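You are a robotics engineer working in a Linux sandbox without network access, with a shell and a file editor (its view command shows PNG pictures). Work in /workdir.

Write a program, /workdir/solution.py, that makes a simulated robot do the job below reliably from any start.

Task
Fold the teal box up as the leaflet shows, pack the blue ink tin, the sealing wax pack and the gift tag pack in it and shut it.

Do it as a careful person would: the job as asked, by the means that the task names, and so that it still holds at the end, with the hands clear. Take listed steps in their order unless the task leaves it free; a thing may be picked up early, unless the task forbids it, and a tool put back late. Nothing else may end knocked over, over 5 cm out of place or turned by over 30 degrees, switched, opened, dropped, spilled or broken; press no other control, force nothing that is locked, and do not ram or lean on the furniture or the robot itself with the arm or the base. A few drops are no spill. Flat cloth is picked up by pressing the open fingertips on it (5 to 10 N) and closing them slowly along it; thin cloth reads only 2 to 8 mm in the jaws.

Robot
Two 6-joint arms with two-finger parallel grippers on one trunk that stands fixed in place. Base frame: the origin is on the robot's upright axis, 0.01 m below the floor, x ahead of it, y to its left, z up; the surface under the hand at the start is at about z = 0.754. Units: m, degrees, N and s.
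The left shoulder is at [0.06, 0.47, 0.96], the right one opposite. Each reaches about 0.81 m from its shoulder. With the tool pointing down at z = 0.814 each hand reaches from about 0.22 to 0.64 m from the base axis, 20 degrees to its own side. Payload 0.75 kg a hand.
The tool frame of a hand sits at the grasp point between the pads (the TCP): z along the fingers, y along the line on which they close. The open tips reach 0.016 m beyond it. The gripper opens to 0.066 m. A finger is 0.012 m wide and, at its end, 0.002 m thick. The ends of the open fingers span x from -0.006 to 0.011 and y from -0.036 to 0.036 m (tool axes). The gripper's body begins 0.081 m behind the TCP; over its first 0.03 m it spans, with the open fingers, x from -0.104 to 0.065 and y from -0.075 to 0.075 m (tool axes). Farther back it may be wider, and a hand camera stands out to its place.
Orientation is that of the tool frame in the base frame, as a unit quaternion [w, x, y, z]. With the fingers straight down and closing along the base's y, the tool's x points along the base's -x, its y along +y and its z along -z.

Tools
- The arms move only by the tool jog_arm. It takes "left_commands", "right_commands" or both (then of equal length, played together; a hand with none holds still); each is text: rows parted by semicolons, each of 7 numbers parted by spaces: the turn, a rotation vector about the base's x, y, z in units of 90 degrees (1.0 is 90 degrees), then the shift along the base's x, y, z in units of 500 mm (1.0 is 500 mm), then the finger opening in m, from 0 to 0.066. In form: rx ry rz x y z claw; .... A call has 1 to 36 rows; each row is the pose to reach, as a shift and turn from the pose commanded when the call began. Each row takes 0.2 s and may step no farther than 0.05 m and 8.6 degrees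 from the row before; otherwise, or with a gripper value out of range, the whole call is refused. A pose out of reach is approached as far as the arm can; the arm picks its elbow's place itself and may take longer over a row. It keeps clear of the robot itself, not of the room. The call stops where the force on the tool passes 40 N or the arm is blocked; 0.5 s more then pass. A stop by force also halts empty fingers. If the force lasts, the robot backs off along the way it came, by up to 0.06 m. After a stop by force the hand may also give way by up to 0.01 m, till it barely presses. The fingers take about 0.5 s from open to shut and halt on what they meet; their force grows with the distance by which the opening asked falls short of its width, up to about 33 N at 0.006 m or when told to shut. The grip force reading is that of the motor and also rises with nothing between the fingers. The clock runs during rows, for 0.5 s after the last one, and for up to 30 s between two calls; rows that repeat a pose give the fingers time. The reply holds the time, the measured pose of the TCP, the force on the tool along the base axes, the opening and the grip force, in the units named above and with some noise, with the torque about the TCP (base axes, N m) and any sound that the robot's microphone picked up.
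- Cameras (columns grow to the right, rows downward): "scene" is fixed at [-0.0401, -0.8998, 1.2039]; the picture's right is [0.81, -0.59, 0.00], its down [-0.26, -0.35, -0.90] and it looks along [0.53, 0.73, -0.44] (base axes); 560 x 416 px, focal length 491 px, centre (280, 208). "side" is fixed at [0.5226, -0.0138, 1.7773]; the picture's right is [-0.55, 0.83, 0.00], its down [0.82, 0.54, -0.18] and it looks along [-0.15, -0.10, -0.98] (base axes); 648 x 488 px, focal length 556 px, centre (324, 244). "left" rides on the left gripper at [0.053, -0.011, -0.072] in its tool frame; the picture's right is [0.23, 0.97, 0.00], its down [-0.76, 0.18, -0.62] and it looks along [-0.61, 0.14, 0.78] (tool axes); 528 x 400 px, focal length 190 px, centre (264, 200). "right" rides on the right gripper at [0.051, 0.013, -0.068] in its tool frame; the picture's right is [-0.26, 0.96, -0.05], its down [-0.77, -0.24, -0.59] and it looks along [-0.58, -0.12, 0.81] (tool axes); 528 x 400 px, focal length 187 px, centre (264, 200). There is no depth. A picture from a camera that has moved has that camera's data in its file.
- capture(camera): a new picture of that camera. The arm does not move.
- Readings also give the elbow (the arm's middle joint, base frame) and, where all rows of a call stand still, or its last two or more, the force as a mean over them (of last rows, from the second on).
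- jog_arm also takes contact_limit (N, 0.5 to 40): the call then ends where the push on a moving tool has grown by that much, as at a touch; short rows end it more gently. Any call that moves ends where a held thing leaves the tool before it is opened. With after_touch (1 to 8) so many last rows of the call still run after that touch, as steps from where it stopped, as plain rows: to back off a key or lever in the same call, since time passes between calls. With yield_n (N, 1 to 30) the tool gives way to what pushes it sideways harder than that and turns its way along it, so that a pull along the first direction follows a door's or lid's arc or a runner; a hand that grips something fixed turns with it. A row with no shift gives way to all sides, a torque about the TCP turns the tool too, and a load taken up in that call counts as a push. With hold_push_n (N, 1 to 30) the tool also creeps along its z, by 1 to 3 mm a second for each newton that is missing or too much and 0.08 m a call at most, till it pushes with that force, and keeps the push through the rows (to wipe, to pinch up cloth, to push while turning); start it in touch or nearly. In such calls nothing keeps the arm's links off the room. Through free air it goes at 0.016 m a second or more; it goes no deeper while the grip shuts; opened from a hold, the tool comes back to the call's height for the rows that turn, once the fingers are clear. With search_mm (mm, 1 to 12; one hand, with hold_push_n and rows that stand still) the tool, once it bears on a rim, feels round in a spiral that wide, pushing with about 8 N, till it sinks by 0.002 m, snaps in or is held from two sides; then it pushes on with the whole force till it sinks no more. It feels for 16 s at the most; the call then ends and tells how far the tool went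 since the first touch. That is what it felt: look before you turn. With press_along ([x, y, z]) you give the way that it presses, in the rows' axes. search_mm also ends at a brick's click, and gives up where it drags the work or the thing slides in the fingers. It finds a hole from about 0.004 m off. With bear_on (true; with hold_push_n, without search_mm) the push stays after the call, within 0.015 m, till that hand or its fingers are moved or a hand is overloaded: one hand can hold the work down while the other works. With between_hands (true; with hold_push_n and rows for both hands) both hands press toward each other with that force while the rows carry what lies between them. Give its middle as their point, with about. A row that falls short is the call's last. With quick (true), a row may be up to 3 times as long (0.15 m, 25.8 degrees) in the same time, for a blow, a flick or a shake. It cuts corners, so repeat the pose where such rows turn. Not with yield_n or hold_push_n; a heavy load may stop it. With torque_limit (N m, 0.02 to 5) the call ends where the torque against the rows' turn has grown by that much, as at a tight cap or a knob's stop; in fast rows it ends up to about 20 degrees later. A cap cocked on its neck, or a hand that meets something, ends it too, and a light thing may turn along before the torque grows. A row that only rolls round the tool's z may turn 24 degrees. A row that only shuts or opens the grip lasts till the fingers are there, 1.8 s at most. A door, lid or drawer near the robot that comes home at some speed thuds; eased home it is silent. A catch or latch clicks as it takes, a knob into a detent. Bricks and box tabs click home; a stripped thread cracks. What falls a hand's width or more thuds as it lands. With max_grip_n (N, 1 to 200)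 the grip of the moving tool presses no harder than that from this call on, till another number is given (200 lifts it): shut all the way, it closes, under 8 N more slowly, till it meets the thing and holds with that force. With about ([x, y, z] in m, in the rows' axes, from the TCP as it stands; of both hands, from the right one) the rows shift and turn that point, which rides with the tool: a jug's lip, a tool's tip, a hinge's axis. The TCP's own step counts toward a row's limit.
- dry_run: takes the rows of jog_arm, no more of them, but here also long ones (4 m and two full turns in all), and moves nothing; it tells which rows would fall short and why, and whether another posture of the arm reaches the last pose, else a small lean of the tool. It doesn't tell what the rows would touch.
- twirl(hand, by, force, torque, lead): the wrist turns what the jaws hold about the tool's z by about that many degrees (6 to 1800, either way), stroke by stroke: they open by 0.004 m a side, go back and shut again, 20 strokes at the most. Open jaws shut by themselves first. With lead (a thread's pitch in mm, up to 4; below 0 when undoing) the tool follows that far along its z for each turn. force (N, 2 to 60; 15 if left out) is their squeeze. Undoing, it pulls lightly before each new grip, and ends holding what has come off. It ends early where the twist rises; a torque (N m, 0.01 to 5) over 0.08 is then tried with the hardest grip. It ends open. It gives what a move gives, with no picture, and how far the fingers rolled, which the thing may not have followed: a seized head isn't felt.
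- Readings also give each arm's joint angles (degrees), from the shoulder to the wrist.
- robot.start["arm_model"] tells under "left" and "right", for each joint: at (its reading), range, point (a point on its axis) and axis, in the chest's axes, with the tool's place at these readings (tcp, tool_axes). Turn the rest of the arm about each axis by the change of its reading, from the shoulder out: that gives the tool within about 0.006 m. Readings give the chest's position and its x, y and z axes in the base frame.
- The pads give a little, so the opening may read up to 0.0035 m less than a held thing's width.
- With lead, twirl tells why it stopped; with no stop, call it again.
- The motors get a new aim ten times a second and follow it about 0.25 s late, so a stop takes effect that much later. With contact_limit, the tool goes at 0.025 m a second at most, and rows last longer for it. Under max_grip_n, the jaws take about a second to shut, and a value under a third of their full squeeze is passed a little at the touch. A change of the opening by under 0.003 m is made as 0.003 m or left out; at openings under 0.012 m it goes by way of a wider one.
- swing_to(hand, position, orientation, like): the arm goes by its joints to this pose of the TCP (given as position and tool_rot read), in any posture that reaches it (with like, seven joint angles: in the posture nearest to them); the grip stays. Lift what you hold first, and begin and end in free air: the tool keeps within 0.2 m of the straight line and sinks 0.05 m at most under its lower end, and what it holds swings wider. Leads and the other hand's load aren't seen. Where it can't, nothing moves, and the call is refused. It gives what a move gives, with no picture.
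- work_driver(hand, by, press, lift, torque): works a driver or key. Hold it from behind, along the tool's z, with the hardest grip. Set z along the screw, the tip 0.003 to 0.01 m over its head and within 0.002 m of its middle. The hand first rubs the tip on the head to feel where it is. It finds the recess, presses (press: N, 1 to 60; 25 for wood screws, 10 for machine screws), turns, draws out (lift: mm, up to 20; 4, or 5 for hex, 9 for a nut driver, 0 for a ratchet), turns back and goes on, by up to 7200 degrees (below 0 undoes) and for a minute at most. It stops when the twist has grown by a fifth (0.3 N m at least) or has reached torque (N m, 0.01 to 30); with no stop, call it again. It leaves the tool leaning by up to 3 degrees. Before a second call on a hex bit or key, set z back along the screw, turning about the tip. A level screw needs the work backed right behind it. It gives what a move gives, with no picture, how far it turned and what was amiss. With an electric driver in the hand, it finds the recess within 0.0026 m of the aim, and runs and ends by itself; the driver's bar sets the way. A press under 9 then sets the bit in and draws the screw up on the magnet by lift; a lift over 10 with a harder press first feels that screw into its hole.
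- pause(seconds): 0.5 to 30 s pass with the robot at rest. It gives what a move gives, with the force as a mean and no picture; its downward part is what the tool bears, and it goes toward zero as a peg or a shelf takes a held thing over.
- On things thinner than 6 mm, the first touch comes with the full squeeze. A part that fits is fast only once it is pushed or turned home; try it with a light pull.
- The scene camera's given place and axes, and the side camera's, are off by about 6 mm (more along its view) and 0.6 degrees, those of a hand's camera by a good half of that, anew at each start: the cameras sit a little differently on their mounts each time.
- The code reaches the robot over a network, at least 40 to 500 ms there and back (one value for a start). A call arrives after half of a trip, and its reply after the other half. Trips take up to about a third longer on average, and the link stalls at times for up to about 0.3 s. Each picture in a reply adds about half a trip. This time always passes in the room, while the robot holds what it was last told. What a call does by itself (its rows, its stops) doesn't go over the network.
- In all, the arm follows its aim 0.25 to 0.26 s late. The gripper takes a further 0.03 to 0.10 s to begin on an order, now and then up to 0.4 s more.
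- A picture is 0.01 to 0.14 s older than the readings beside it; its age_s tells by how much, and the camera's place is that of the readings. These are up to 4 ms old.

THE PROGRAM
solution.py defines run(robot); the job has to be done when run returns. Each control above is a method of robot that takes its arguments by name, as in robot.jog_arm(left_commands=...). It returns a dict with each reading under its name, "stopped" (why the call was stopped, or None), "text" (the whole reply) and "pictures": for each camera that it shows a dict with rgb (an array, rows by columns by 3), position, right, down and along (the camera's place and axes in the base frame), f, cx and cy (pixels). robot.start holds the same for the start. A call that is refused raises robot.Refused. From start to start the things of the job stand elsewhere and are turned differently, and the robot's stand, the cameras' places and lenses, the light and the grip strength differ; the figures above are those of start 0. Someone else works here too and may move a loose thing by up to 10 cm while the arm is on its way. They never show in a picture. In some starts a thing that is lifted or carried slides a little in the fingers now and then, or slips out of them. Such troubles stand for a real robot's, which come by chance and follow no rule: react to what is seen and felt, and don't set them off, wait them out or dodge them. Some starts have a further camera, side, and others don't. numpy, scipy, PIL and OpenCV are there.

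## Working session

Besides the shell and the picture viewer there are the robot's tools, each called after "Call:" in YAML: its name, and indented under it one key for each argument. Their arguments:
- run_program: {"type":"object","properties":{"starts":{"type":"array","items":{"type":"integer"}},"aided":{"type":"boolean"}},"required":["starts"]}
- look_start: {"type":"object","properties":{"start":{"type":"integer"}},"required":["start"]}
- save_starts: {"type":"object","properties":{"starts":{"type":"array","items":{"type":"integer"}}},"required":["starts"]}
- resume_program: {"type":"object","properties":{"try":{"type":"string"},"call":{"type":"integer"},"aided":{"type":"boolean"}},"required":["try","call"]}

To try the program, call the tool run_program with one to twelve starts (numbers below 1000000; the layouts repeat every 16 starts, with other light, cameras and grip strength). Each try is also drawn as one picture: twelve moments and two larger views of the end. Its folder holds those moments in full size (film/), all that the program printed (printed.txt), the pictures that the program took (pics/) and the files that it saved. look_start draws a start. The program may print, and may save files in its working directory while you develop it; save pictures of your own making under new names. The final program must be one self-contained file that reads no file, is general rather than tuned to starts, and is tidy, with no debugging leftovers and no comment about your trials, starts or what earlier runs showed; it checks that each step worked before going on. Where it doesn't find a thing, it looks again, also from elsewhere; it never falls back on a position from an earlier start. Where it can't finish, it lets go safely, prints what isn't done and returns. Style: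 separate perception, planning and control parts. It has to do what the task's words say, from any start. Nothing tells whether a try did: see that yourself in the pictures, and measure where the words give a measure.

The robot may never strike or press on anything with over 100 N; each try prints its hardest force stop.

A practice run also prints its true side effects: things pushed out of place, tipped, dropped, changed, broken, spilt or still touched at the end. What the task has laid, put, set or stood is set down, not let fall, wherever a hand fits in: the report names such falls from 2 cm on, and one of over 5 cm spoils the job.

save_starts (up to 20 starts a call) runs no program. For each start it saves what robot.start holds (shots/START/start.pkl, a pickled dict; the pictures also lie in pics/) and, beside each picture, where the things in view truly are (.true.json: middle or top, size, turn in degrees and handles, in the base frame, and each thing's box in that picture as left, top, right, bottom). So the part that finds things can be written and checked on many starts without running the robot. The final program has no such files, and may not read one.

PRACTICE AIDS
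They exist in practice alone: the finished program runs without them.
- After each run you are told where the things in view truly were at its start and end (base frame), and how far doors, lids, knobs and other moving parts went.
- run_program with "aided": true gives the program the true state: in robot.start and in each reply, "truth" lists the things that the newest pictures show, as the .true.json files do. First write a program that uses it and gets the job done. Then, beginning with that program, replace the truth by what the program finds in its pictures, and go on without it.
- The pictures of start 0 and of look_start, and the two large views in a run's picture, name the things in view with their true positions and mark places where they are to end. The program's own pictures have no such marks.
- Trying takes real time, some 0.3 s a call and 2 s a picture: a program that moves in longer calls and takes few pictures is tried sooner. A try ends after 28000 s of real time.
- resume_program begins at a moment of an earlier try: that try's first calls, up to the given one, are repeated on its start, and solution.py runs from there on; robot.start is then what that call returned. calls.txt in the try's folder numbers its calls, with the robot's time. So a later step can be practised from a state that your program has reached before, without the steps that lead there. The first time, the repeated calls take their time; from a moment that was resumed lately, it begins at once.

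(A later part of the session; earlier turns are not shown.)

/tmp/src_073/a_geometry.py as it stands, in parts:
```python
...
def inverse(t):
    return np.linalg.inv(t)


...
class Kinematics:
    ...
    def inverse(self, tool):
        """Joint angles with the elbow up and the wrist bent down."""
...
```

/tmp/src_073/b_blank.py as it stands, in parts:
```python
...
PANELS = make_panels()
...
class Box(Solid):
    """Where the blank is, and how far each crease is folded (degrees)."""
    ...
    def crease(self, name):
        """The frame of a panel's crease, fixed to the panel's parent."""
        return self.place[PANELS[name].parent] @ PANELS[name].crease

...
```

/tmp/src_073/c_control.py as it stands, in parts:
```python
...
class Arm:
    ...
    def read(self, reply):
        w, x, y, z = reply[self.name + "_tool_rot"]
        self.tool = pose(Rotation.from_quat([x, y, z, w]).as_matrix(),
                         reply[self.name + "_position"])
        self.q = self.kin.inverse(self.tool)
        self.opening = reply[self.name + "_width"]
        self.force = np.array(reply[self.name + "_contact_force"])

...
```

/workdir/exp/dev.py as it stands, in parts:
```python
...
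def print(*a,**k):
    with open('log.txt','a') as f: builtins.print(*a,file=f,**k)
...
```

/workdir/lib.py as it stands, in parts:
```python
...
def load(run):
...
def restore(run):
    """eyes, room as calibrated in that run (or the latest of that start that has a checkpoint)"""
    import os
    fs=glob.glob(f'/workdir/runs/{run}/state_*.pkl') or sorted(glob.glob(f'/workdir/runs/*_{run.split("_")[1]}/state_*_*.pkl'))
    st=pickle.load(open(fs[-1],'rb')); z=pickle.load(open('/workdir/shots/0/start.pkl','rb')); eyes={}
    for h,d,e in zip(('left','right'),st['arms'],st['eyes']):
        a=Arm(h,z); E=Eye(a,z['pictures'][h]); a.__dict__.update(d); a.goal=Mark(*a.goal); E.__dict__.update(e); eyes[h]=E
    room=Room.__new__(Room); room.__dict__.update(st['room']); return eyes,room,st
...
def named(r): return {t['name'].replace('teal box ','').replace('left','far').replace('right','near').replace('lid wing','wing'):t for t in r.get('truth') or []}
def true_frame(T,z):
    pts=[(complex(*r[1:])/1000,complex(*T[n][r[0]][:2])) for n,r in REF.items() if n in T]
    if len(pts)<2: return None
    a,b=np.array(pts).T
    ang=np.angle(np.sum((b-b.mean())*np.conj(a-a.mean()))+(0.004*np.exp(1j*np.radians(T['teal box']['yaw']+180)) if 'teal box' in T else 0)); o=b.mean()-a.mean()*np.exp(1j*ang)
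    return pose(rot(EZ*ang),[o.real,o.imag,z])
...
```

View /workdir/runs/073_start12/film.png

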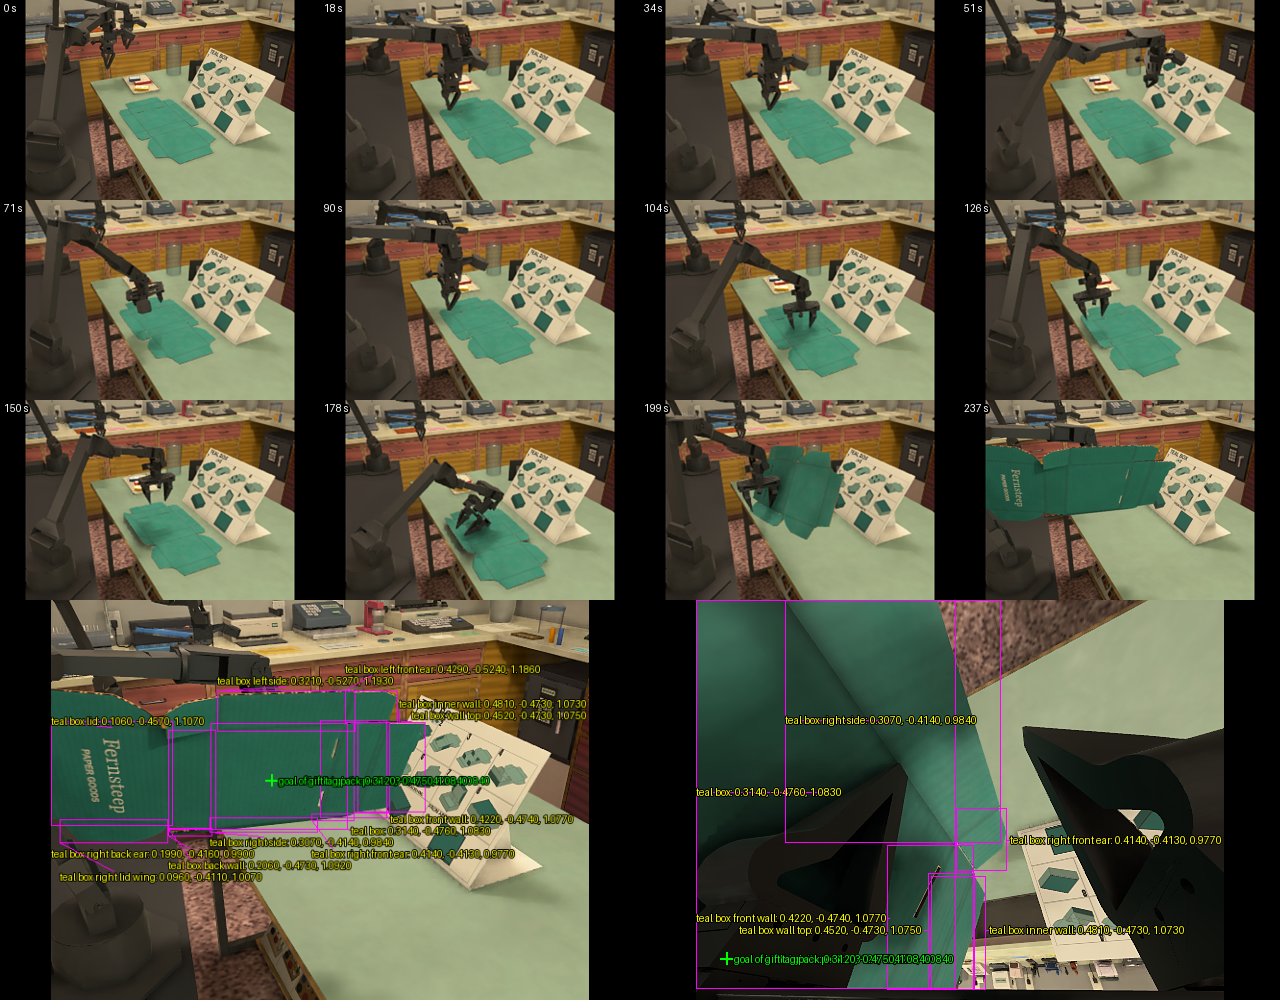

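```bash
cd /workdir && cat lib.py | head -70; cat jq.py; cat pj2.py
```

```text
import pickle,glob,sys,json
from PIL import Image
for f in sorted(glob.glob('/workdir/src/*.py')): exec(compile(open(f).read(),f,'exec'))
np.set_printoptions(precision=2,suppress=True,linewidth=200)
def load(run):
    out=[]
    with open(f'/workdir/runs/{run}/log.pkl','rb') as f:
        while True:
            try: out.append(pickle.load(f))
            except Exception: break
    files=sorted([f for f in glob.glob(f'/workdir/runs/{run}/pics/*.png')],key=lambda f:int(f.split('/')[-1].split('_')[0]))
    caps=[o for o in out if o[1]=='capture']
    for o,f in zip(caps,files[len(files)-len(caps):]):
        for p in o[3]['pictures'].values(): p['file']=f
    return out
def meas(r,h):
    q=r[h+'_tool_rot']; return pose(Rotation.from_quat(q[1:]+q[:1]).as_matrix(), r[h+'_position'])
def getpic(r):
    p=dict(list(r['pictures'].values())[0]); p['rgb']=np.array(Image.open(p['file']).convert('RGB')); return p
def trueframe(i):
    T={}
    for f in glob.glob(f'/workdir/shots/{i}/pics/*.true.json'):
        for t in json.load(open(f))['things']: T[t['name'].replace('teal box ','')]=t
    ref={'back wall':((0,-108.3),(0,-81.6)),'front wall':((0,108.1),(0,81.6)),'inner wall':((0,167.5),(0,141.3)),'left side':((120.5,0),(94,0)),'right side':((-120.5,0),(-94,0)),'wall top':((0,138),(0,134.5)),
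    'left back ear':((120.5,-107.5),(121.3,-78.3)),'right back ear':((-120.5,-107.5),(-121.3,-78.3)),'left front ear':((120.5,107.5),(121.3,78.3)),'right front ear':((-120.5,107.5),(-121.3,78.3))}
    A=[];B=[]
    for n,(c,p) in ref.items():
        if n in T: A+=[c,p];B+=[T[n]['centre'],T[n]['pivot']]
    A=np.array(A)/1000;B=np.array(B);a=A[:,0]+1j*A[:,1];b=B[:,0]+1j*B[:,1]
    ang=np.angle(np.sum((b-b.mean())*np.conj(a-a.mean()))); o=b.mean()-a.mean()*np.exp(1j*ang)
    z=(sum(T['teal box']['foot_top_z'])+T['teal box']['centre'][2])/3-0.0015
    return pose(rot(EZ*ang),[o.real,o.imag,z]),T
def survey(run):
    i=int(run.split('start')[1]); L=load(run); st=L[0][3] if 'rgb' in L[0][3]['pictures']['left'] else pickle.load(open(f'/workdir/shots/{i}/start.pkl','rb'))
    eyes=[Eye(Arm(h,st),st['pictures'][h]) for h in ('left','right')]
    views=[e.view(getpic(l[3])) for e in eyes for l in [l for l in L if l[1]=='capture' and l[2]['camera']==e.arm.name][:10]]
    rough=spot_box([View(st['pictures'][c]) for c in ('scene','left','right')],Box(shift(.745*EZ)))
    box,met=calibrate(eyes,views,rough); return eyes,views,box,met

def lastrun(start): return sorted(glob.glob(f'/workdir/runs/*_start{start}'))[-1].split('/')[-1]
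def restore(run):
    """eyes, room as calibrated in that run (or the latest of that start that has a checkpoint)"""
    import os
    fs=glob.glob(f'/workdir/runs/{run}/state_*.pkl') or sorted(glob.glob(f'/workdir/runs/*_{run.split("_")[1]}/state_*_*.pkl'))
    st=pickle.load(open(fs[-1],'rb')); z=pickle.load(open('/workdir/shots/0/start.pkl','rb')); eyes={}
    for h,d,e in zip(('left','right'),st['arms'],st['eyes']):
        a=Arm(h,z); E=Eye(a,z['pictures'][h]); a.__dict__.update(d); a.goal=Mark(*a.goal); E.__dict__.update(e); eyes[h]=E
    room=Room.__new__(Room); room.__dict__.update(st['room']); return eyes,room,st
REF={'teal box':('centre',0,0),'back wall':('pivot',0,-81.6),'front wall':('pivot',0,81.6),'far side':('pivot',94,0),'near side':('pivot',-94,0),'inside':('top',0,-1.8)}
def named(r): return {t['name'].replace('teal box ','').replace('left','far').replace('right','near').replace('lid wing','wing'):t for t in r.get('truth') or []}
def true_frame(T,z):
    pts=[(complex(*r[1:])/1000,complex(*T[n][r[0]][:2])) for n,r in REF.items() if n in T]
    if len(pts)<2: return None
    a,b=np.array(pts).T
    ang=np.angle(np.sum((b-b.mean())*np.conj(a-a.mean()))+(0.004*np.exp(1j*np.radians(T['teal box']['yaw']+180)) if 'teal box' in T else 0)); o=b.mean()-a.mean()*np.exp(1j*ang)
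    return pose(rot(EZ*ang),[o.real,o.imag,z])
def looks(run,only=None):
    """every track() call of a run: call number, views, prior box, unsure, result, true box"""
    eyes,room,st=restore(run); caps=[]; ang={}; w={'left':OPEN,'right':OPEN}; B=None
    for n,name,kw,r,note in load(run):
        for h in w: w[h]=r.get(h+'_width',w[h])
        T=named(r); ang.update({k:t['now'] for k,t in T.items() if k in PANELS}); F=true_frame(T,room.z); B=B if F is None else F
        if name=='capture': caps.append((kw['camera'],r,dict(w)))
        if name=='track' and (only is None or n in only):
            views=[]
            for c,r,ww in [c for c in caps if c[0] in w][-note[0]:]: eyes[c].arm.opening=ww[c]; views.append(eyes[c].view(getpic(r)))
            yield n,views,Box(*note[1:3]),note[3],Box(*note[4:6]),Box(note[4] if B is None else B,ang)
def overlay(v,*solids,k=1):
    im=cv2.resize((255*((v.rgb-4).clip(0,255)/255)**.8).astype('u1'),None,fx=k,fy=k); im[cv2.resize(np.uint8(v.hidden),None,fx=k,fy=k)>0,2]=90
    for s,c in zip(solids,((255,0,0),(255,255,0),(255,0,255))):
from lib import *
run=sys.argv[1] if '_' in sys.argv[1] else lastrun(sys.argv[1]); a,b=int(sys.argv[2]),int(sys.argv[3])
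np.set_printoptions(precision=1,suppress=True,linewidth=200)
for n,name,kw,r,note in load(run):
    if a<=n<=b and name in('jog_arm','swing_to'):
        h=kw.get('hand') or ('left' if 'left_commands' in kw else 'right')
        print(n,name[:3],h[0],np.array(r[h+'_joint angles'])[[0,1,3,4,5,6]],np.array(r[h+'_position'])*1000,np.array(r[h+'_contact_force']),'w%.0f'%(r[h+'_width']*1000),r['t'], len(kw.get(h+'_commands','').split(';')), np.array([float(v) for v in kw.get(h+'_commands','0 0 0 0 0 0 0').split(';')[-1].split()])[:6]*[90,90,90,500,500,500])
        if len(sys.argv)>4: print(r['text'].split('\n')[0][:600])
"""all pinches of a batch: force readings and gain"""
from lib import *
import re
for d in sorted(glob.glob(f'runs/{sys.argv[1]}*')):
    run=d[5:]; eyes,room,st=restore(run); rec=[]; ang={}; seen={}
    for n,nm,kw,r,note in load(run):
        if nm=='jog_arm': rec.append((n,kw,r))
        old=dict(ang); ang.update({k:t['now'] for k,t in named(r).items() if k in PANELS})
        if nm=='track' and note[0]==1: rec=[]; before=dict(ang); E=note[1]
        if nm=='track' and note[0]>1 and len(rec)>3 and rec[1][1]['max_grip_n']<10 and note[3][0]:
            name=list(note[3][0])[0]; seen[name]=seen.get(name,0)+1; s=''
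            if seen[name]>int(sys.argv[2]): continue
            for n,kw,r in rec[:4]:
                h='left' if 'left_commands' in kw else 'right'; arm=eyes[h].arm; arm.read(r); C=Box(E).crease(name); F=C[:3,:3].T@arm.force;T=inverse(C)@arm.tip; y=T[:3,1]*np.sign(T[0,1])
                s+=' | w%.0f z%.1f F%.0f,%.0f'%(arm.opening*1000,(T[2,3]-y[2]*arm.opening/2)*1000,F[0],F[2])
            print(run[9:],rec[0][0],name[:6],'%.0f>%.0f'%(before.get(name,0),ang[name]),s,'r%.2f'%np.hypot(*(arm.tip[:2,3]-arm.kin.shoulder[:2])),'dir %.0f'%((bearing(C[:2,0])-arm.q[0]+180)%360-180)); rec=[]
```

```bash
cd /workdir && cat > fq.py <<'E'
"""fingertips in a crease's true frame: fq RUN a b panel"""
from lib import *
run=sys.argv[1]; a,b=int(sys.argv[2]),int(sys.argv[3]); name=sys.argv[4]; eyes,room,st=restore(run); ang={}; B=None
np.set_printoptions(precision=1,suppress=True)
for n,nm,kw,r,note in load(run):
    T=named(r); ang.update({k:t['now'] for k,t in T.items() if k in PANELS}); F=true_frame(T,room.z); B=B if F is None else F
    if nm=='track': E=note[4]
    if a<=n<=b and nm in('jog_arm','swing_to','pause'):
        h=kw.get('hand') or ('left' if 'left_commands' in kw else 'right'); arm=eyes[h].arm; arm.read(r); C=Box(E).crease(name); Tt=inverse(C)@arm.tip; y=Tt[:3,1]*np.sign(Tt[0,1])
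        print(n,nm[:3],h[0],'rows',len(kw.get(h+'_commands','').split(';')),'inner',(Tt[:3,3]-y*arm.opening/2)*1000,'tilt %.0f w%.0f g%.0f'%(np.degrees(np.arcsin(y[2])),arm.opening*1000,r[h+'_grasp_force']),'F',(C[:3,:3].T@arm.force).round(),'ang %.0f'%ang[name],'box',((inverse(E)@B)[:2,3]*1000).round(),'z %.1f'%((T['teal box']['centre'][2]-room.z)*1000) if 'teal box' in T else '',T.get('teal box',{}).get('tilt',''),r['stopped'] or '')
E
./py fq.py 073_start12 94 104 'near side'; ./py fq.py 073_start10 164 181 'near side'; ./py fq.py 073_start10 66 72 'far side'
```

```text
94 jog r rows 9 inner [-13.3   2.2   2.2] tilt 0 w66 g0 F [ 4.  2. 26.] ang 25 box [ 5. -4.] z 3.1 0 
95 jog r rows 12 inner [-8.6  3.   4.9] tilt 50 w45 g15 F [13.  4. 27.] ang 69 box [13. -5.] z 3.1 0 
96 jog r rows 18 inner [-10.8   2.5   3.1] tilt 51 w56 g0 F [ 0. -0.  6.] ang 33 box [14. -5.] z 3.1 0 stopped in row 4 (right hand): the force on the tool passed its limit at 40 N (the readings are from after the stop); the commanded pose is now the measured one
97 swi r rows 1 inner [-8.7  3.   7.5] tilt 51 w51 g0 F [-10.  -5.  -6.] ang 33 box [12. -5.] z 10.1 2 
98 swi l rows 1 inner [  -6.5 -644.1  259.3] tilt 0 w66 g0 F [-0.  0. -3.] ang 33 box [11. -6.] z 10.1 1 
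99 jog r rows 10 inner [-35.8   2.4  60.8] tilt 51 w66 g0 F [ 4.  1. -3.] ang 33 box [39. -4.] z 62.1 1 
100 jog l rows 2 inner [  -7.1 -643.6  257.8] tilt 0 w66 g0 F [-1. -1.  4.] ang 33 box [39. -5.] z 61.1 1 
101 jog r rows 19 inner [ 61.6 201.3 265. ] tilt 1 w66 g0 F [ 3.  1. -4.] ang 33 box [-130. -245.] z 348.1 64 stopped in row 19 (right hand): the force on the tool passed its limit at 45 N (the readings are from after the stop); the commanded pose is now the measured one
102 swi r rows 1 inner [ 60.7 201.1 267.9] tilt 1 w66 g0 F [-1. -1. -4.] ang 33 box [-129. -244.] z 350.1 64 
103 swi l rows 1 inner [  -7.4 -643.4  260.8] tilt 0 w66 g0 F [ 1. -1. -4.] ang 33 box [-129. -244.] z 350.1 64 
104 jog l rows 2 inner [  -7.4 -644.2  257.6] tilt 0 w66 g0 F [0. 0. 3.] ang 33 box [-129. -244.] z 350.1 64 
164 jog r rows 8 inner [-8.   0.6  1.1] tilt -3 w65 g0 F [-1. -1. 22.] ang 21 box [4. 0.] z 2.5 0 
165 jog r rows 11 inner [-5.   0.7  0.8] tilt 1 w53 g2 F [ 1.  0. 24.] ang 25 box [2. 1.] z 2.5 0 
166 jog r rows 1 inner [-4.9  0.8  1. ] tilt 3 w52 g11 F [ 2.  0. 24.] ang 28 box [2. 1.] z 2.5 0 
167 jog r rows 14 inner [-1.5  1.4  1.9] tilt 41 w45 g12 F [ 8.  3. 24.] ang 66 box [4. 0.] z 2.5 0 
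168 jog r rows 15 inner [-14.6  -0.   64.7] tilt 0 w66 g0 F [ 1.  0. -4.] ang 30 box [8. 1.] z 2.5 0 
169 jog r rows 3 inner [ 46.7   0.2 113. ] tilt -0 w66 g0 F [-3. -6. -2.] ang 30 box [8. 1.] z 2.5 0 
171 jog r rows 6 inner [-113.2    2.2  114.3] tilt -0 w66 g0 F [5. 4. 0.] ang 30 box [8. 1.] z 2.5 0 
173 jog r rows 4 inner [-16.2  -1.2  40.4] tilt 0 w66 g0 F [-1. -0.  2.] ang 30 box [4. 1.] z 2.5 0 
175 jog r rows 9 inner [-15.4   0.9   0.9] tilt 0 w66 g0 F [ 2. -1. 24.] ang 30 box [4. 0.] z 2.5 0 
176 jog r rows 12 inner [-5.   2.5  1.9] tilt 50 w38 g0 F [0. 0. 4.] ang 89 box [6. 0.] z 2.5 0 stopped in row 12 (right hand): the held thing left the tool; the commanded pose is now the measured one
177 swi r rows 1 inner [-5.3  2.8  1.5] tilt 50 w37 g0 F [ 9.  4. 25.] ang 90 box [6. 0.] z 2.5 0 
178 swi l rows 1 inner [ 183.8 -571.3  254.4] tilt 0 w66 g0 F [-0.  1.  2.] ang 90 box [6. 0.] z 2.5 0 
179 jog r rows 18 inner [-6.1  2.5  1.9] tilt 50 w46 g0 F [-2. -0.  5.] ang 76 box [7. 0.] z 2.5 0 stopped in row 3 (right hand): the force on the tool passed its limit at 40 N (the readings are from after the stop); the commanded pose is now the measured one
180 swi r rows 1 inner [-6.2  2.8  4.4] tilt 50 w46 g16 F [-4. -4. -5.] ang 76 box [8. 0.] z 5.5 1 
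181 swi l rows 1 inner [ 183.6 -571.3  257.8] tilt 0 w66 g0 F [ 1.  0. -4.] ang 75 box [ 8. -0.] z 5.5 1 
66 jog r rows 8 inner [-11.5  -1.1   0.2] tilt -3 w65 g0 F [-4. -1. 23.] ang 12 box [3. 0.] z 2.5 0 
67 jog r rows 10 inner [-10.8  -1.    0.1] tilt 1 w61 g6 F [ 7.  2. 31.] ang 16 box [ 3. -0.] z 2.5 0 
68 jog r rows 1 inner [-10.7  -0.7  -0.1] tilt 3 w61 g13 F [ 7.  3. 31.] ang 19 box [ 3. -0.] z 2.5 0 
69 jog r rows 14 inner [-10.3  -0.8   1.5] tilt 26 w63 g0 F [-1. -1.  2.] ang 17 box [-2. -1.] z 2.5 0 stopped in row 11 (right hand): the force on the tool passed its limit at 40 N (the readings are from after the stop); the commanded pose is now the measured one
70 swi r rows 1 inner [-4.9 -1.3  6.5] tilt 26 w54 g0 F [ 4.  3. -4.] ang 17 box [-2. -1.] z 2.5 0 
71 swi l rows 1 inner [-210.7  675.3  257.5] tilt -0 w66 g0 F [-2.  0. -4.] ang 17 box [-2. -1.] z 2.5 0 
72 jog r rows 11 inner [-24.4  -0.7  70.9] tilt 26 w66 g0 F [ 4.  3. -3.] ang 17 box [-2. -1.] z 2.5 0 
```

```bash
cd /workdir && grep -h '   ! ' runs/073_*/log.txt | grep -v click | sed -E 's/.*! [0-9]+ //; s/in row [0-9]+ //' | sort | uniq -c; for s in 2 6 9 13 14 15; do echo "-- $s"; grep -E '^==|   ! ' runs/073_start$s/log.txt | grep -v -E 'click|left the tool' | grep -B1 '   ! ' | cut -c1-120 | grep -v '^--'; done; ./py pj2.py 073 1 | cut -c1-140
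```

```text
      1 heard: thud
      1 left hand out of reach, : row 11 (row 11: the arm would meet the robot's body
      1 left hand out of reach, : row 4 (row 4: the arm can't take that pose from this posture
      2 right hand out of reach, : row 5 (row 5: the arm would meet the robot's body
      1 right hand out of reach, : row 6 (row 6: the arm would meet the robot's body
      6 stopped (right hand): the force on the tool passed its limit at 40 N 
      1 stopped (right hand): the force on the tool passed its limit at 45 N 
      1 stopped (right hand): the force on the tool passed its limit at 55 N 
      1 stopped (right hand): the force on the tool passed its limit at 59 N 
     29 stopped (right hand): the held thing left the tool
-- 2
-- 6
-- 9
== fold the sides up:  [r14 25] [r19 -17] [r14 25]  54 glimpse 0.71 moved 1 1 0 err 1 4 0.3
   ! 120 stopped in row 2 (right hand): the force on the tool passed its limit at 40 N 
== fold the near back ear in:  [r24 25]  221 glimpse 0.68 moved -1 -0 0 err -1 3 0.1 NFE -1/-18 NBE 1/-18
   ! 224 stopped in row 5 (right hand): the force on the tool passed its limit at 55 N 
-- 13
== fold the sides up:  [l1 25] [r17 -63] [l1 25]  53 glimpse 0.85 moved -0 2 0 err -0 2 -0.2
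   ! 105 right hand out of reach, : row 5 (row 5: the arm would meet the robot's body
   ! 117 right hand out of reach, : row 5 (row 5: the arm would meet the robot's body
   ! 129 right hand out of reach, : row 6 (row 6: the arm would meet the robot's body
   ! 143 left hand out of reach, : row 11 (row 11: the arm would meet the robot's body
-- 14
== fold the near back ear in:  [r24 23]  194 glimpse 0.67 moved -2 1 0 err 4 2 0.2 NFE -1/-18 NBE 0/-18
   ! 197 stopped in row 5 (right hand): the force on the tool passed its limit at 59 N 
-- 15
== fold the sides up:  [r10 17] [r19 -3] [r10 17]  53 glimpse 0.88 moved 0 -1 -0 err 1 5 0.4
   ! 127 stopped in row 12 (right hand): the force on the tool passed its limit at 40 N 
   ! 142 stopped in row 11 (right hand): the force on the tool passed its limit at 40 N 
== shut the lid:  [r0 -0 -> 350 -60 20] [r13 21]  672 glimpse 0.77 moved 2 -1 -0 err 4 4 0.6
   ! 724 left hand out of reach, : row 4 (row 4: the arm can't take that pose from this posture
10 55 far si 0>12  | w66 z0.2 F5,22 | w64 z0.1 F10,30 | w63 z0.0 F7,30 | w44 z1.7 F6,14 r0.47 dir -44
10 142 near s 0>9  | w66 z0.8 F-1,25 | w61 z0.8 F2,27 | w61 z0.8 F2,27 | w45 z1.7 F2,19 r0.34 dir 137
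12 63 near s 0>12  | w66 z2.1 F-1,26 | w61 z2.2 F5,29 | w61 z2.4 F5,29 | w45 z3.0 F7,23 r0.43 dir 150
13 54 far si 0>16  | w66 z1.4 F0,24 | w62 z1.3 F5,32 | w62 z1.2 F6,32 | w47 z2.6 F4,18 r0.55 dir 76
13 184 near s -0>15  | w66 z-0.5 F1,20 | w60 z-0.4 F2,20 | w59 z-0.4 F2,20 | w47 z0.8 F10,17 r0.28 dir 175
13 415 far wi 0>16  | w63 z-0.5 F1,19 | w58 z-0.8 F9,26 | w58 z-0.7 F8,29 | w39 z0.9 F5,11 r0.38 dir -56
13 483 near w 0>19  | w66 z-0.6 F1,21 | w57 z-0.4 F1,21 | w56 z-0.4 F3,23 | w41 z1.3 F5,20 r0.29 dir 168
13 536 lid fl 0>17  | w63 z-0.4 F-1,22 | w56 z-1.0 F2,31 | w56 z-0.7 F2,31 | w43 z1.2 F8,20 r0.40 dir -106
14 54 near s 0>17  | w66 z0.8 F2,24 | w62 z1.2 F3,27 | w62 z0.9 F2,27 | w49 z2.6 F6,23 r0.43 dir 132
14 117 far si 0>16  | w65 z0.7 F-4,25 | w60 z0.8 F9,31 | w60 z0.7 F9,31 | w50 z2.4 F10,18 r0.55 dir -53
14 364 far wi 0>8  | w63 z0.7 F-3,21 | w58 z0.3 F9,26 | w58 z0.4 F8,27 | w40 z1.9 F7,12 r0.35 dir -36
14 434 near w 0>18  | w65 z0.7 F-2,22 | w58 z0.6 F1,25 | w58 z0.8 F2,23 | w44 z1.8 F11,23 r0.27 dir 160
14 485 lid fl 0>16  | w63 z0.4 F-0,21 | w58 z0.2 F2,24 | w57 z0.3 F2,28 | w42 z1.9 F5,20 r0.40 dir -112
15 54 far si 0>11  | w66 z-0.5 F-5,21 | w63 z-0.6 F7,30 | w62 z-0.3 F7,30 | w44 z0.7 F3,17 r0.50 dir -62
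15 113 near s 0>8  | w66 z-0.5 F-0,21 | w62 z-0.3 F2,27 | w61 z-0.1 F2,28 | w45 z0.8 F2,19 r0.43 dir 120
15 372 far wi 0>10  | w63 z-0.3 F-3,21 | w58 z-0.4 F6,29 | w58 z-0.3 F7,29 | w40 z1.0 F6,11 r0.37 dir -36
15 440 near w 0>10  | w62 z0.1 F-2,24 | w56 z-0.0 F2,25 | w55 z-0.1 F3,28 | w39 z0.7 F4,18 r0.35 dir 130
15 502 lid fl 0>0  | w65 z-0.1 F-0,22 | w51 z-0.3 F0,21 | w46 z-0.3 F-1,20 | w40 z0.5 F1,18 r0.36 dir -142
2 54 far si 0>14  | w66 z0.4 F-0,22 | w63 z0.4 F9,31 | w63 z0.6 F8,31 | w46 z2.1 F6,15 r0.51 dir -47
2 128 near s 0>16  | w66 z1.0 F-0,21 | w62 z0.7 F2,31 | w61 z0.9 F2,26 | w50 z2.3 F5,24 r0.41 dir 126
2 376 far wi 0>15  | w62 z0.7 F-2,23 | w58 z0.4 F6,29 | w58 z0.4 F6,27 | w40 z2.1 F5,13 r0.38 dir -57
2 435 near w 0>0  | w63 z0.9 F2,21 | w56 z0.9 F2,24 | w55 z0.7 F1,25 | w40 z1.8 F1,17 r0.29 dir 153
2 500 lid fl 0>8  | w65 z0.9 F-3,24 | w53 z0.1 F2,26 | w53 z0.3 F3,30 | w38 z1.7 F2,19 r0.37 dir -122
4 55 far si 0>14  | w66 z0.5 F4,26 | w63 z0.4 F12,32 | w63 z0.8 F10,33 | w43 z2.3 F8,13 r0.55 dir -33
4 114 near s 1>18  | w66 z1.3 F-2,23 | w60 z1.0 F4,27 | w60 z1.5 F3,28 | w49 z2.6 F8,25 r0.40 dir 143
4 352 far wi 0>15  | w62 z0.5 F-0,23 | w58 z0.3 F6,31 | w58 z0.5 F5,30 | w38 z2.1 F5,14 r0.38 dir -52
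4 411 near w 0>18  | w62 z1.2 F-3,26 | w57 z1.2 F3,26 | w57 z1.2 F1,25 | w43 z2.1 F11,23 r0.29 dir 153
4 465 lid fl 0>16  | w62 z0.6 F-2,23 | w56 z0.4 F1,27 | w56 z0.3 F1,26 | w44 z1.5 F6,24 r0.39 dir -120
6 54 far si 0>17  | w66 z0.1 F0,24 | w63 z0.2 F7,31 | w63 z0.3 F8,31 | w46 z1.9 F7,15 r0.54 dir -58
6 119 near s 0>18  | w66 z0.2 F-1,23 | w59 z0.2 F3,25 | w59 z0.6 F4,23 | w49 z1.9 F10,21 r0.34 dir 157
6 375 far wi 0>14  | w62 z-0.1 F-3,21 | w59 z-0.2 F8,26 | w59 z-0.2 F9,26 | w39 z1.3 F6,12 r0.34 dir -36
6 443 near w 0>16  | w64 z0.1 F5,21 | w54 z0.2 F1,24 | w54 z0.1 F2,21 | w40 z1.1 F-2,5 r0.26 dir 168
6 506 lid fl 0>16  | w63 z-0.1 F-1,23 | w57 z-0.4 F2,29 | w56 z-0.4 F1,28 | w43 z1.3 F5,20 r0.41 dir -102
9 55 far si 0>14  | w66 z2.1 F-3,25 | w63 z1.8 F8,32 | w63 z1.8 F9,33 | w47 z3.3 F0,2 r0.55 dir -57
9 116 near s 0>17  | w66 z1.8 F4,26 | w61 z1.9 F3,28 | w61 z1.8 F3,30 | w50 z2.8 F7,26 r0.48 dir 124
9 399 far wi 0>10  | w62 z1.6 F-2,24 | w59 z1.3 F6,32 | w59 z1.3 F7,30 | w40 z2.7 F5,15 r0.35 dir -37
9 471 near w 0>18  | w64 z1.7 F3,25 | w56 z1.4 F3,31 | w56 z1.8 F3,28 | w44 z2.8 F10,24 r0.28 dir 156
9 531 lid fl 0>17  | w62 z1.5 F-2,22 | w58 z1.2 F3,32 | w57 z1.5 F1,31 | w42 z2.9 F7,23 r0.42 dir -114
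```

```bash
cd /workdir && W=140 ./seg 073 15 'shut' | grep -v -E '^ (67[3-9]|68[0-9]|69[0-9]|70[0-5]) (\||[A-Z])' ; W=130 ./seg 073 13 'sides' | sed -n 8,30p
```

```text
== shut the lid: [r0 0 -> 350 -60 20] [r13 21] 672 glimpse 0.77 moved 2 -1 0 err 4 4 0.6
 682 met 0.75 moved -1 0 1 err 2 4 0.7 lid 3/13
 [r0 0 -> 350 -60 20] [r13 21] 684 glimpse 0.80 moved 1 0 0 err 4 4 0.6
 694 met 0.76 moved -3 1 1 err 2 4 0.7 lid 3/13
 [r0 0 -> 350 -60 20] [r13 21] 696 glimpse 0.83 moved 1 0 0 err 3 4 0.5
 706 met 0.75 moved -4 2 1 err 2 4 0.7 lid 3/13
 [r0 -3] 708 glimpse 0.67 moved 1 -1 0 err 3 2 0.6 lid 3/13 LF 46/36
 711 | box -2 -4 -1 | l e 0 -1 1 w55 g0 F 0 6 2
 714 LF=53 lid=59 | box -2 -4 -1 | r e 0 1 1 w55 g0 F -7 -4 2
 716 LF=51 | box -2 -4 -1 | l e 0 -2 0 w55 g0 F 1 -5 -4
 719 lid=62 | box -2 -4 -1 | l e 1 -1 1 w35 g0 F -1 -1 3
 721 BW=90 | box -2 -4 -1 | r e 0 1 0 w55 g0 F 2 0 2
 723 | box -2 -3 -1 | r e 2 -4 0 w55 g0 F -6 -3 2
 ! 724 left hand out of reach, : row 4 (row 4: the arm can't take that pose from this posture
 734 met 0.86 moved 2 24 0 err 3 4 0.3 BW 49/49 lid 34/35 LF 46/45
 [r0 25 -> 325 -240 -0] [r15 16] 736 glimpse 0.13 moved -5 -15 6 err -2 -11 6.1 BW 49/4 lid 34/88
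 740 met 0.28 moved 0 -21 0 err 3 -17 0.7 BW 49/20
 745 met 0.26 moved 0 -32 1 err 3 -28 1.0 BW 49/20
 759 met 0.10 moved -2 -56 0 err 2 -52 0.6 BW 49/20
 763 met 0.26 moved 2 -7 1 err 4 -59 1.3 BW 49/20

FAILED the box can't be made out
 92 met 0.83 moved -10 2 0 err 0 0 -0.6 FS 31/31
 [l5 11] 94 glimpse 0.83 moved 0 0 0 err 0 0 -0.5
 101 met 0.81 moved -1 1 0 err -1 0 -0.2 FS 55/55
 [r10 13 -> 310 -160 0] [r6 -5] 104 glimpse 0.90 moved 0 0 0 err 0 0 -0.1
 ! 105 right hand out of reach, : row 5 (row 5: the arm would meet the robot's body
 114 met 0.85 moved 0 0 0 err -1 0 -0.3
 [r10 13 -> 310 -160 0] [r6 -5] 116 glimpse 0.88 moved 1 0 0 err 0 0 -0.1
 ! 117 right hand out of reach, : row 5 (row 5: the arm would meet the robot's body
 126 met 0.86 moved 0 0 0 err -1 0 -0.3
 [r10 13 -> 310 -160 0] [r6 -5] 128 glimpse 0.88 moved 1 0 0 err 0 -1 -0.1
 ! 129 right hand out of reach, : row 6 (row 6: the arm would meet the robot's body
 138 met 0.86 moved 0 0 0 err -1 0 -0.2
 [l9 -13] 141 glimpse 0.60 moved 0 2 0 err 0 1 -0.2
 ! 143 left hand out of reach, : row 11 (row 11: the arm would meet the robot's body
 152 met 0.78 moved -2 0 -2 err 3 1 -1.2 FS 70/65
 [r10 25 -> 325 -60 -0] [r8 25] 155 glimpse 0.60 moved 0 -4 1 err 3 -3 -0.2
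 162 met 0.65 moved 2 -1 1 err -1 -1 -0.3
 [r10 25] 164 glimpse 0.79 moved 2 0 0 err 2 -1 -0.2
 172 met 0.65 moved -3 -2 0 err -1 0 -0.3 FS 89/87 FFE 1/-13 FBE -3/-13
 [r11 25 -> 400 -280 25] [r8 6] 174 glimpse 0.68 moved 0 1 0 err -1 0 -0.4 FFE 1/-13 FBE -3/-13
 181 met 0.82 moved 1 3 0 err -3 1 -0.4 FFE 1/-13 FBE -3/-11
 [r11 25] 183 glimpse 0.85 moved 0 -2 0 err -2 0 -0.2 FFE 1/-13 FBE -3/-11
 192 met 0.74 moved 5 0 -1 err -3 1 -0.3 FFE 1/-13 FBE -3/-11 NS 13/15
```

View /workdir/runs/073_start15/film.png

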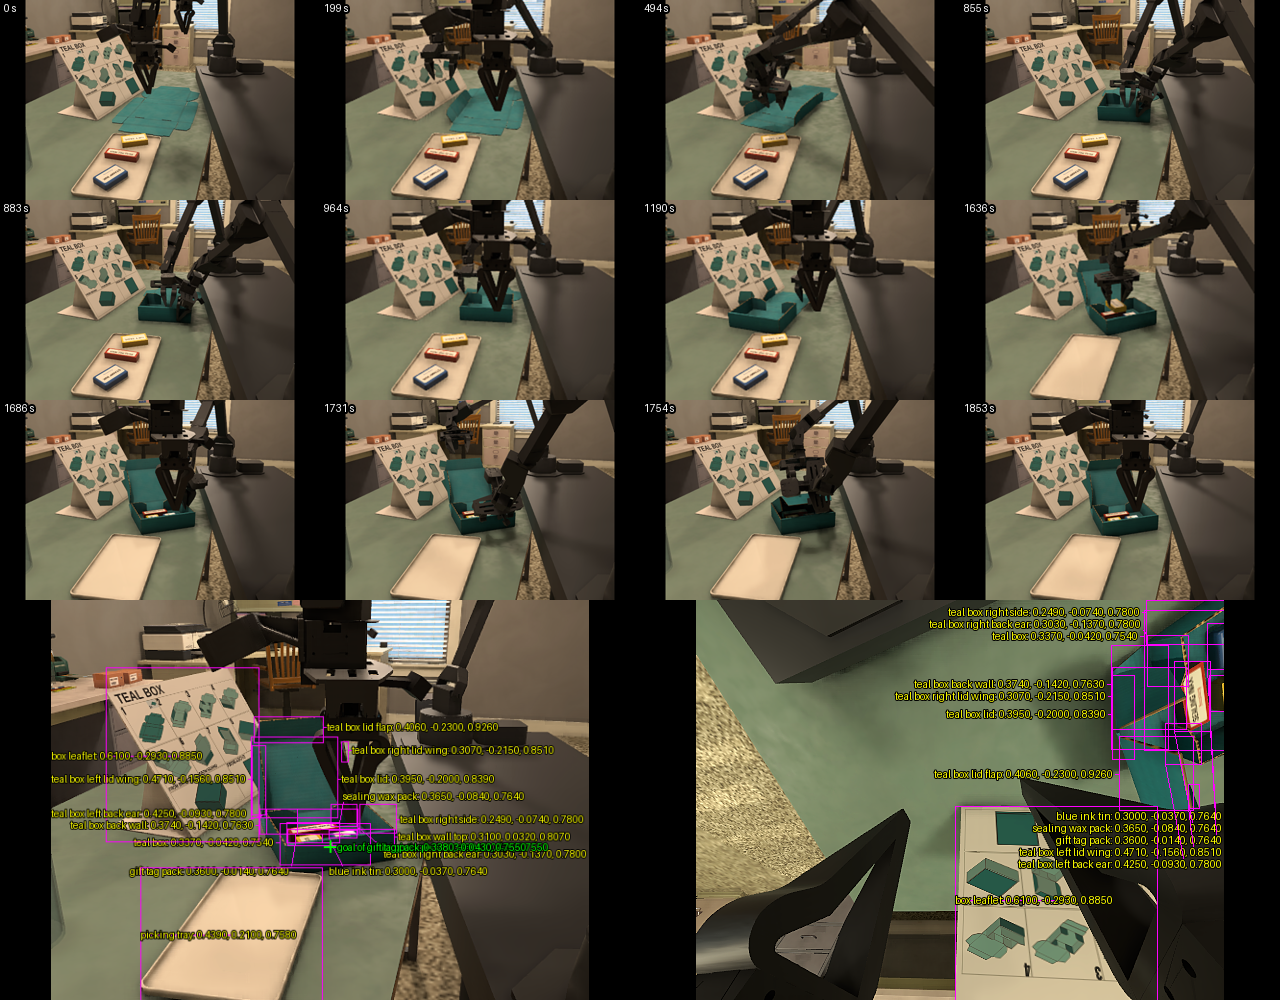

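```bash
cd /workdir && sed -i 's/ (FS|NS|fwing|nwing|LF) \\S+\/(\\S+)/ (?:[A-Z]{3} \\S+ )*(FS|NS|fwing|nwing|LF) \\S+\/(\\S+)/' strokes && ./strokes 068 && ./strokes 073 | sed -E 's/\|fwing.*//' && ./py pj2.py 068 1 | cut -c1-120
```

```text
start0  |FS r10: 4 16 27 39 56 84 |NS r11: 14 24 33 37 56 82 |fwing r8: 5 8 r6: 10 17 24 49 60 r8: 94 |nwing r7: 20 31 51 61 92 |LF r6: 18 27 45
start1  |FS r14: 6 20 r10: 30 40 57 82 |NS r11: 17 29 r17: 48 r13: 59 r11: 81 |fwing r6: 8 11 15 23 50 61 r8: 94 |nwing r7: 16 27 35 55 93 |LF r6: 17 25 33 48
start3  |NS r10: 18 29 r12: 53 r10: 64 83 |FS r14: 0 r10: 0 1 1 4 18 28 46 61 86 |nwing r7: 33 56 94
start5  |FS l1: 4 17 29 36 56 73 81 |NS l0: 17 l4: 27 l8: 38 r17: 58 r11: 84 |fwing r6: 2 4 5 6 6 8 10 9 10 9 r8: 18 r6: 35 56 93 |nwing r7: 20 30 35 57 95 |LF r6: 17 25 32 44
start8  |FS r10: 0 0 2 6 19 27 35 57 85 |NS r11: 5 19 29 34 r13: 40 r17: 58 r11: 78 |fwing r6: 0 0 0 0 0 0 1 1 1 1 0 r8: 1 r6: 0 0
start11  |FS r10: 4 9 22 36 57 74 84 |NS r19: 14 26 r15: 34 r11: 54 60 81
start2  |FS r10: 14 27 53 64 84 87 |NS r11: 16 27 32 39 59 r13: 84 
start4  |FS r18: 14 r14: 25 r10: 42 61 88 |NS r11: 18 29 34 r13: 54 r11: 82 
start6  |FS r10: 17 28 49 61 88 |NS r11: 18 29 49 60 83 84 
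start9  |FS r14: 14 r10: 25 34 56 86 |NS r11: 17 27 r12: 34 r16: 55 r10: 60 84 85 
start10  |FS r10: 12 17 28 36 57 84 88 |NS r11: 9 21 30
start12  |NS r11: 12 r13: 25
start13  |FS l1: 16 26 32 31 l5: 55 l9: 65 r10: 87 |NS r11: 15 28 34 52 61 r16: 85 
start14  |NS r11: 17 29 40 r13: 58 84 |FS r10: 16 26 36 57 84 89 
start15  |FS r10: 11 24 33 57 87 |NS r15: 8 14 17 r11: 29 37 57 83 85 
0 54 far si 0>4  | w66 z0.4 F-4,24 | w63 z0.4 F8,17 | w63 z0.5 F8,17 | w46 z1.5 F2,19 r0.48 dir -50
0 124 near s 0>14  | w66 z0.4 F1,23 | w61 z0.3 F3,23 | w60 z0.5 F3,24 | w46 z1.2 F6,16 r0.36 dir 130
0 348 far wi 0>5  | w65 z0.7 F-1,21 | w58 z0.4 F8,14 | w58 z0.5 F10,12 | w41 z1.5 F4,13 r0.34 dir -35
0 449 near w 0>20  | w64 z0.3 F1,21 | w58 z0.3 F5,25 | w58 z0.4 F6,23 | w43 z1.4 F6,18 r0.28 dir 163
0 500 lid fl 0>18  | w64 z0.6 F-0,21 | w56 z0.4 F3,32 | w56 z0.4 F3,22 | w44 z1.9 F6,21 r0.40 dir -110
1 53 far si 0>6  | w66 z0.8 F-3,22 | w63 z1.0 F8,18 | w62 z1.1 F9,17 | w47 z2.3 F7,8 r0.55 dir -51
1 123 near s 0>17  | w65 z1.1 F-1,24 | w60 z1.0 F5,27 | w60 z1.2 F7,27 | w50 z2.1 F10,23 r0.46 dir 134
1 360 far wi 1>8  | w65 z1.0 F-4,23 | w59 z0.6 F9,14 | w58 z0.7 F8,15 | w39 z1.7 F3,16 r0.37 dir -54
1 441 near w 0>16  | w63 z1.2 F-2,30 | w54 z0.7 F6,28 | w54 z0.8 F6,27 | w38 z1.6 F9,16 r0.29 dir 152
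1 494 lid fl 0>17  | w62 z0.6 F-2,22 | w57 z0.2 F2,26 | w57 z0.2 F4,28 | w43 z1.5 F7,20 r0.39 dir -119
11 54 far si 0>4  | w65 z0.9 F-3,24 | w61 z0.3 F9,18 | w60 z0.6 F8,16 | w44 z1.8 F1,19 r0.44 dir -47
11 155 near s 0>14  | w66 z0.2 F1,21 | w63 z0.1 F2,25 | w62 z0.5 F2,24 | w44 z1.2 F5,15 r0.39 dir 130
3 54 near s 0>18  | w65 z1.2 F-0,22 | w61 z1.2 F6,28 | w60 z1.1 F6,28 | w45 z2.4 F-4,4 r0.43 dir 150
3 129 far si 0>0  | w65 z0.6 F-2,22 | w61 z0.5 F10,17 | w61 z0.6 F10,17 | w44 z2.2 F4,9 r0.55 dir -27
3 692 far wi 0>8  | w62 z0.5 F-4,22 | w58 z0.7 F7,16 | w58 z0.5 F8,16 | w40 z1.6 F3,16 r0.39 dir -56
3 766 near w 0>13  | w63 z1.2 F-1,25 | w55 z0.9 F5,29 | w55 z1.0 F4,27 | w37 z2.3 F4,18 r0.30 dir 149
3 821 lid fl 0>18  | w65 z0.0 F-1,19 | w58 z0.1 F2,27 | w58 z0.2 F3,26 | w42 z1.9 F7,21 r0.41 dir -120
5 52 far si 0>4  | w66 z-0.5 F-2,23 | w63 z-0.4 F7,17 | w63 z-0.1 F7,17 | w46 z1.0 F1,18 r0.55 dir 67
5 144 near s 0>17  | w65 z0.6 F-1,24 | w59 z0.2 F5,27 | w59 z0.4 F4,26 | w49 z1.9 F9,23 r0.48 dir -127
5 380 far wi 0>2  | w63 z-0.4 F2,18 | w58 z-0.7 F9,12 | w58 z-0.1 F8,11 | w39 z0.4 F2,14 r0.36 dir -33
5 558 near w 0>20  | w63 z0.3 F1,24 | w56 z0.2 F6,28 | w55 z0.2 F8,29 | w46 z1.3 F12,24 r0.31 dir 156
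5 609 lid fl 0>17  | w64 z-0.5 F-3,21 | w57 z-0.5 F3,32 | w57 z-0.4 F3,27 | w42 z1.3 F6,20 r0.42 dir -117
8 54 far si 0>0  | w66 z0.6 F-5,22 | w62 z0.5 F11,16 | w62 z0.7 F11,17 | w46 z2.2 F4,11 r0.55 dir -39
8 179 near s 0>5  | w66 z0.8 F-0,13 | w59 z1.0 F4,17 | w59 z0.9 F3,17 | w48 z1.4 F9,9 r0.39 dir 141
8 441 far wi 0>0  | w63 z1.5 F1,11 | w50 z0.8 F6,7 | w49 z0.8 F7,5 | w39 z2.1 F2,6 r0.37 dir -56
```

```bash
cd /workdir && cat > corner.py <<'E'
"""inner fingertip against the true crease at the end of each fold stroke"""
from lib import *
for d in sorted(glob.glob(f'runs/{sys.argv[1]}*')):
    run=d[5:]; eyes,room,st=restore(run); ang={}; B=None; rec=[]; out={}
    for n,nm,kw,r,note in load(run):
        T=named(r); ang.update({k:t['now'] for k,t in T.items() if k in PANELS}); F=true_frame(T,room.z); B=B if F is None else F
        if nm=='track' and note[0]==1: rec=[]; bias=inverse(B)@note[1]; before=dict(ang)
        if nm=='jog_arm' and rec is not None: rec.append((kw,r,B,dict(ang)))
        if nm=='track' and note[0]>1 and note[3][0] and len(note[3][0])==1 and rec:
            name=list(note[3][0])[0]; best=None
            if not name.endswith(('side','wing','flap')): continue
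            for kw,r,B_,a in rec:
                h='left' if 'left_commands' in kw else 'right'; arm=eyes[h].arm; arm.read(r); C=Box(B_@bias).crease(name); Tt=inverse(C)@arm.tip; y=Tt[:3,1]*np.sign(Tt[0,1]); p=(Tt[:3,3]-y*arm.opening/2)*1000
                if p[2]<8 and (best is None or y[2]>best[0]): best=(y[2],p[0],arm.force[2],a[name])
            if best: out[name]=out.get(name,'')+' %.0f°:%.0f/%.0f'%(best[3],best[1],best[2])
            rec=[]
    for k,v in out.items():
        if any(s in k for s in sys.argv[2:]): print(run[9:],k,v)
E
./py corner.py 068 near flap; ./py corner.py 073 'near side' 'far side'
```

```text
0 near side  14°:1/16 57°:-1/22 67°:-1/28 76°:-1/30 109°:-16/24 139°:-36/26
0 near wing  20°:-5/18 64°:-1/22 102°:-20/21 122°:-23/23 160°:-36/12
0 lid flap  44°:-3/21 59°:-0/22 92°:-18/23
1 near side  44°:-0/23 62°:-2/24 88°:-2/3 117°:-21/23 136°:-35/24
1 near wing  16°:-0/16 59°:-1/21 66°:-0/-2 109°:-23/22 155°:-34/14
1 lid flap  42°:-1/20 57°:-1/24 64°:-1/2 97°:-23/20
11 near side  14°:-4/15 59°:-1/22 69°:-1/28 104°:-12/23 120°:-20/21 140°:-35/23
3 near side  18°:1/4 63°:-1/24 96°:-8/4 125°:-23/25 138°:-41/4
3 near wing  14°:2/18 56°:-0/21 66°:-2/26 98°:-18/21 160°:-37/13
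3 lid flap  42°:0/21 59°:-0/22 77°:-13/24 93°:-23/25
5 near side  44°:1/23 60°:-1/24 76°:-1/27 113°:-20/23 141°:-37/24
5 near wing  47°:-6/24 65°:-5/27 72°:-2/24 110°:-24/22 158°:-36/13
5 lid flap  41°:0/20 56°:-1/25 65°:-9/32 88°:-22/27
8 near side  4°:1/9 48°:-0/11 65°:-1/13 72°:0/22 82°:-1/21 110°:-16/15 135°:-32/17
10 far side  12°:-7/14 17°:-6/2 62°:0/17 72°:0/22 111°:-18/23 142°:-33/30 145°:-44/4
10 near side  9°:-8/19 52°:-1/24 66°:-1/24 76°:-3/5
12 near side  12°:-2/23 57°:-0/27 33°:-1/6
13 far side  16°:-0/18 60°:0/21 70°:1/26 80°:-1/26 106°:-15/21 120°:-29/22 141°:-43/21
13 near side  15°:-1/17 61°:-2/22 70°:-1/32 104°:-12/22 120°:-21/24 142°:-32/24
14 near side  44°:1/23 63°:-2/24 78°:-0/4 114°:-19/25 149°:-34/2
14 far side  43°:2/18 60°:1/19 74°:1/22 111°:-17/21 142°:-32/21 144°:-44/22
15 far side  11°:-6/17 55°:1/16 67°:1/24 109°:-17/22 147°:-39/24
15 near side  8°:-5/19 14°:1/-1 17°:2/-1 62°:-0/23 74°:-0/29 109°:-16/23 140°:-32/29 140°:-41/3
2 far side  14°:-5/15 59°:2/17 102°:-12/17 127°:-25/24 139°:-44/4 144°:-46/21
2 near side  43°:0/24 60°:-1/24 66°:-1/31 79°:-1/34 114°:-19/23 146°:-36/1
4 far side  14°:-6/13 57°:0/19 85°:-4/19 120°:-24/24 147°:-40/21
4 near side  45°:-0/25 63°:-1/25 70°:-1/32 105°:-11/24 138°:-33/34
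6 far side  17°:1/15 62°:1/18 99°:-10/21 120°:-22/21 148°:-41/2
6 near side  45°:0/21 63°:-1/24 97°:-7/26 120°:-23/25 142°:-33/26 138°:-40/3
9 far side  17°:2/2 59°:0/18 70°:1/26 109°:-17/22 145°:-37/36
9 near side  17°:-0/6 62°:-1/26 69°:-1/31 107°:-16/25 118°:-18/26 144°:-36/2 146°:-44/24
```

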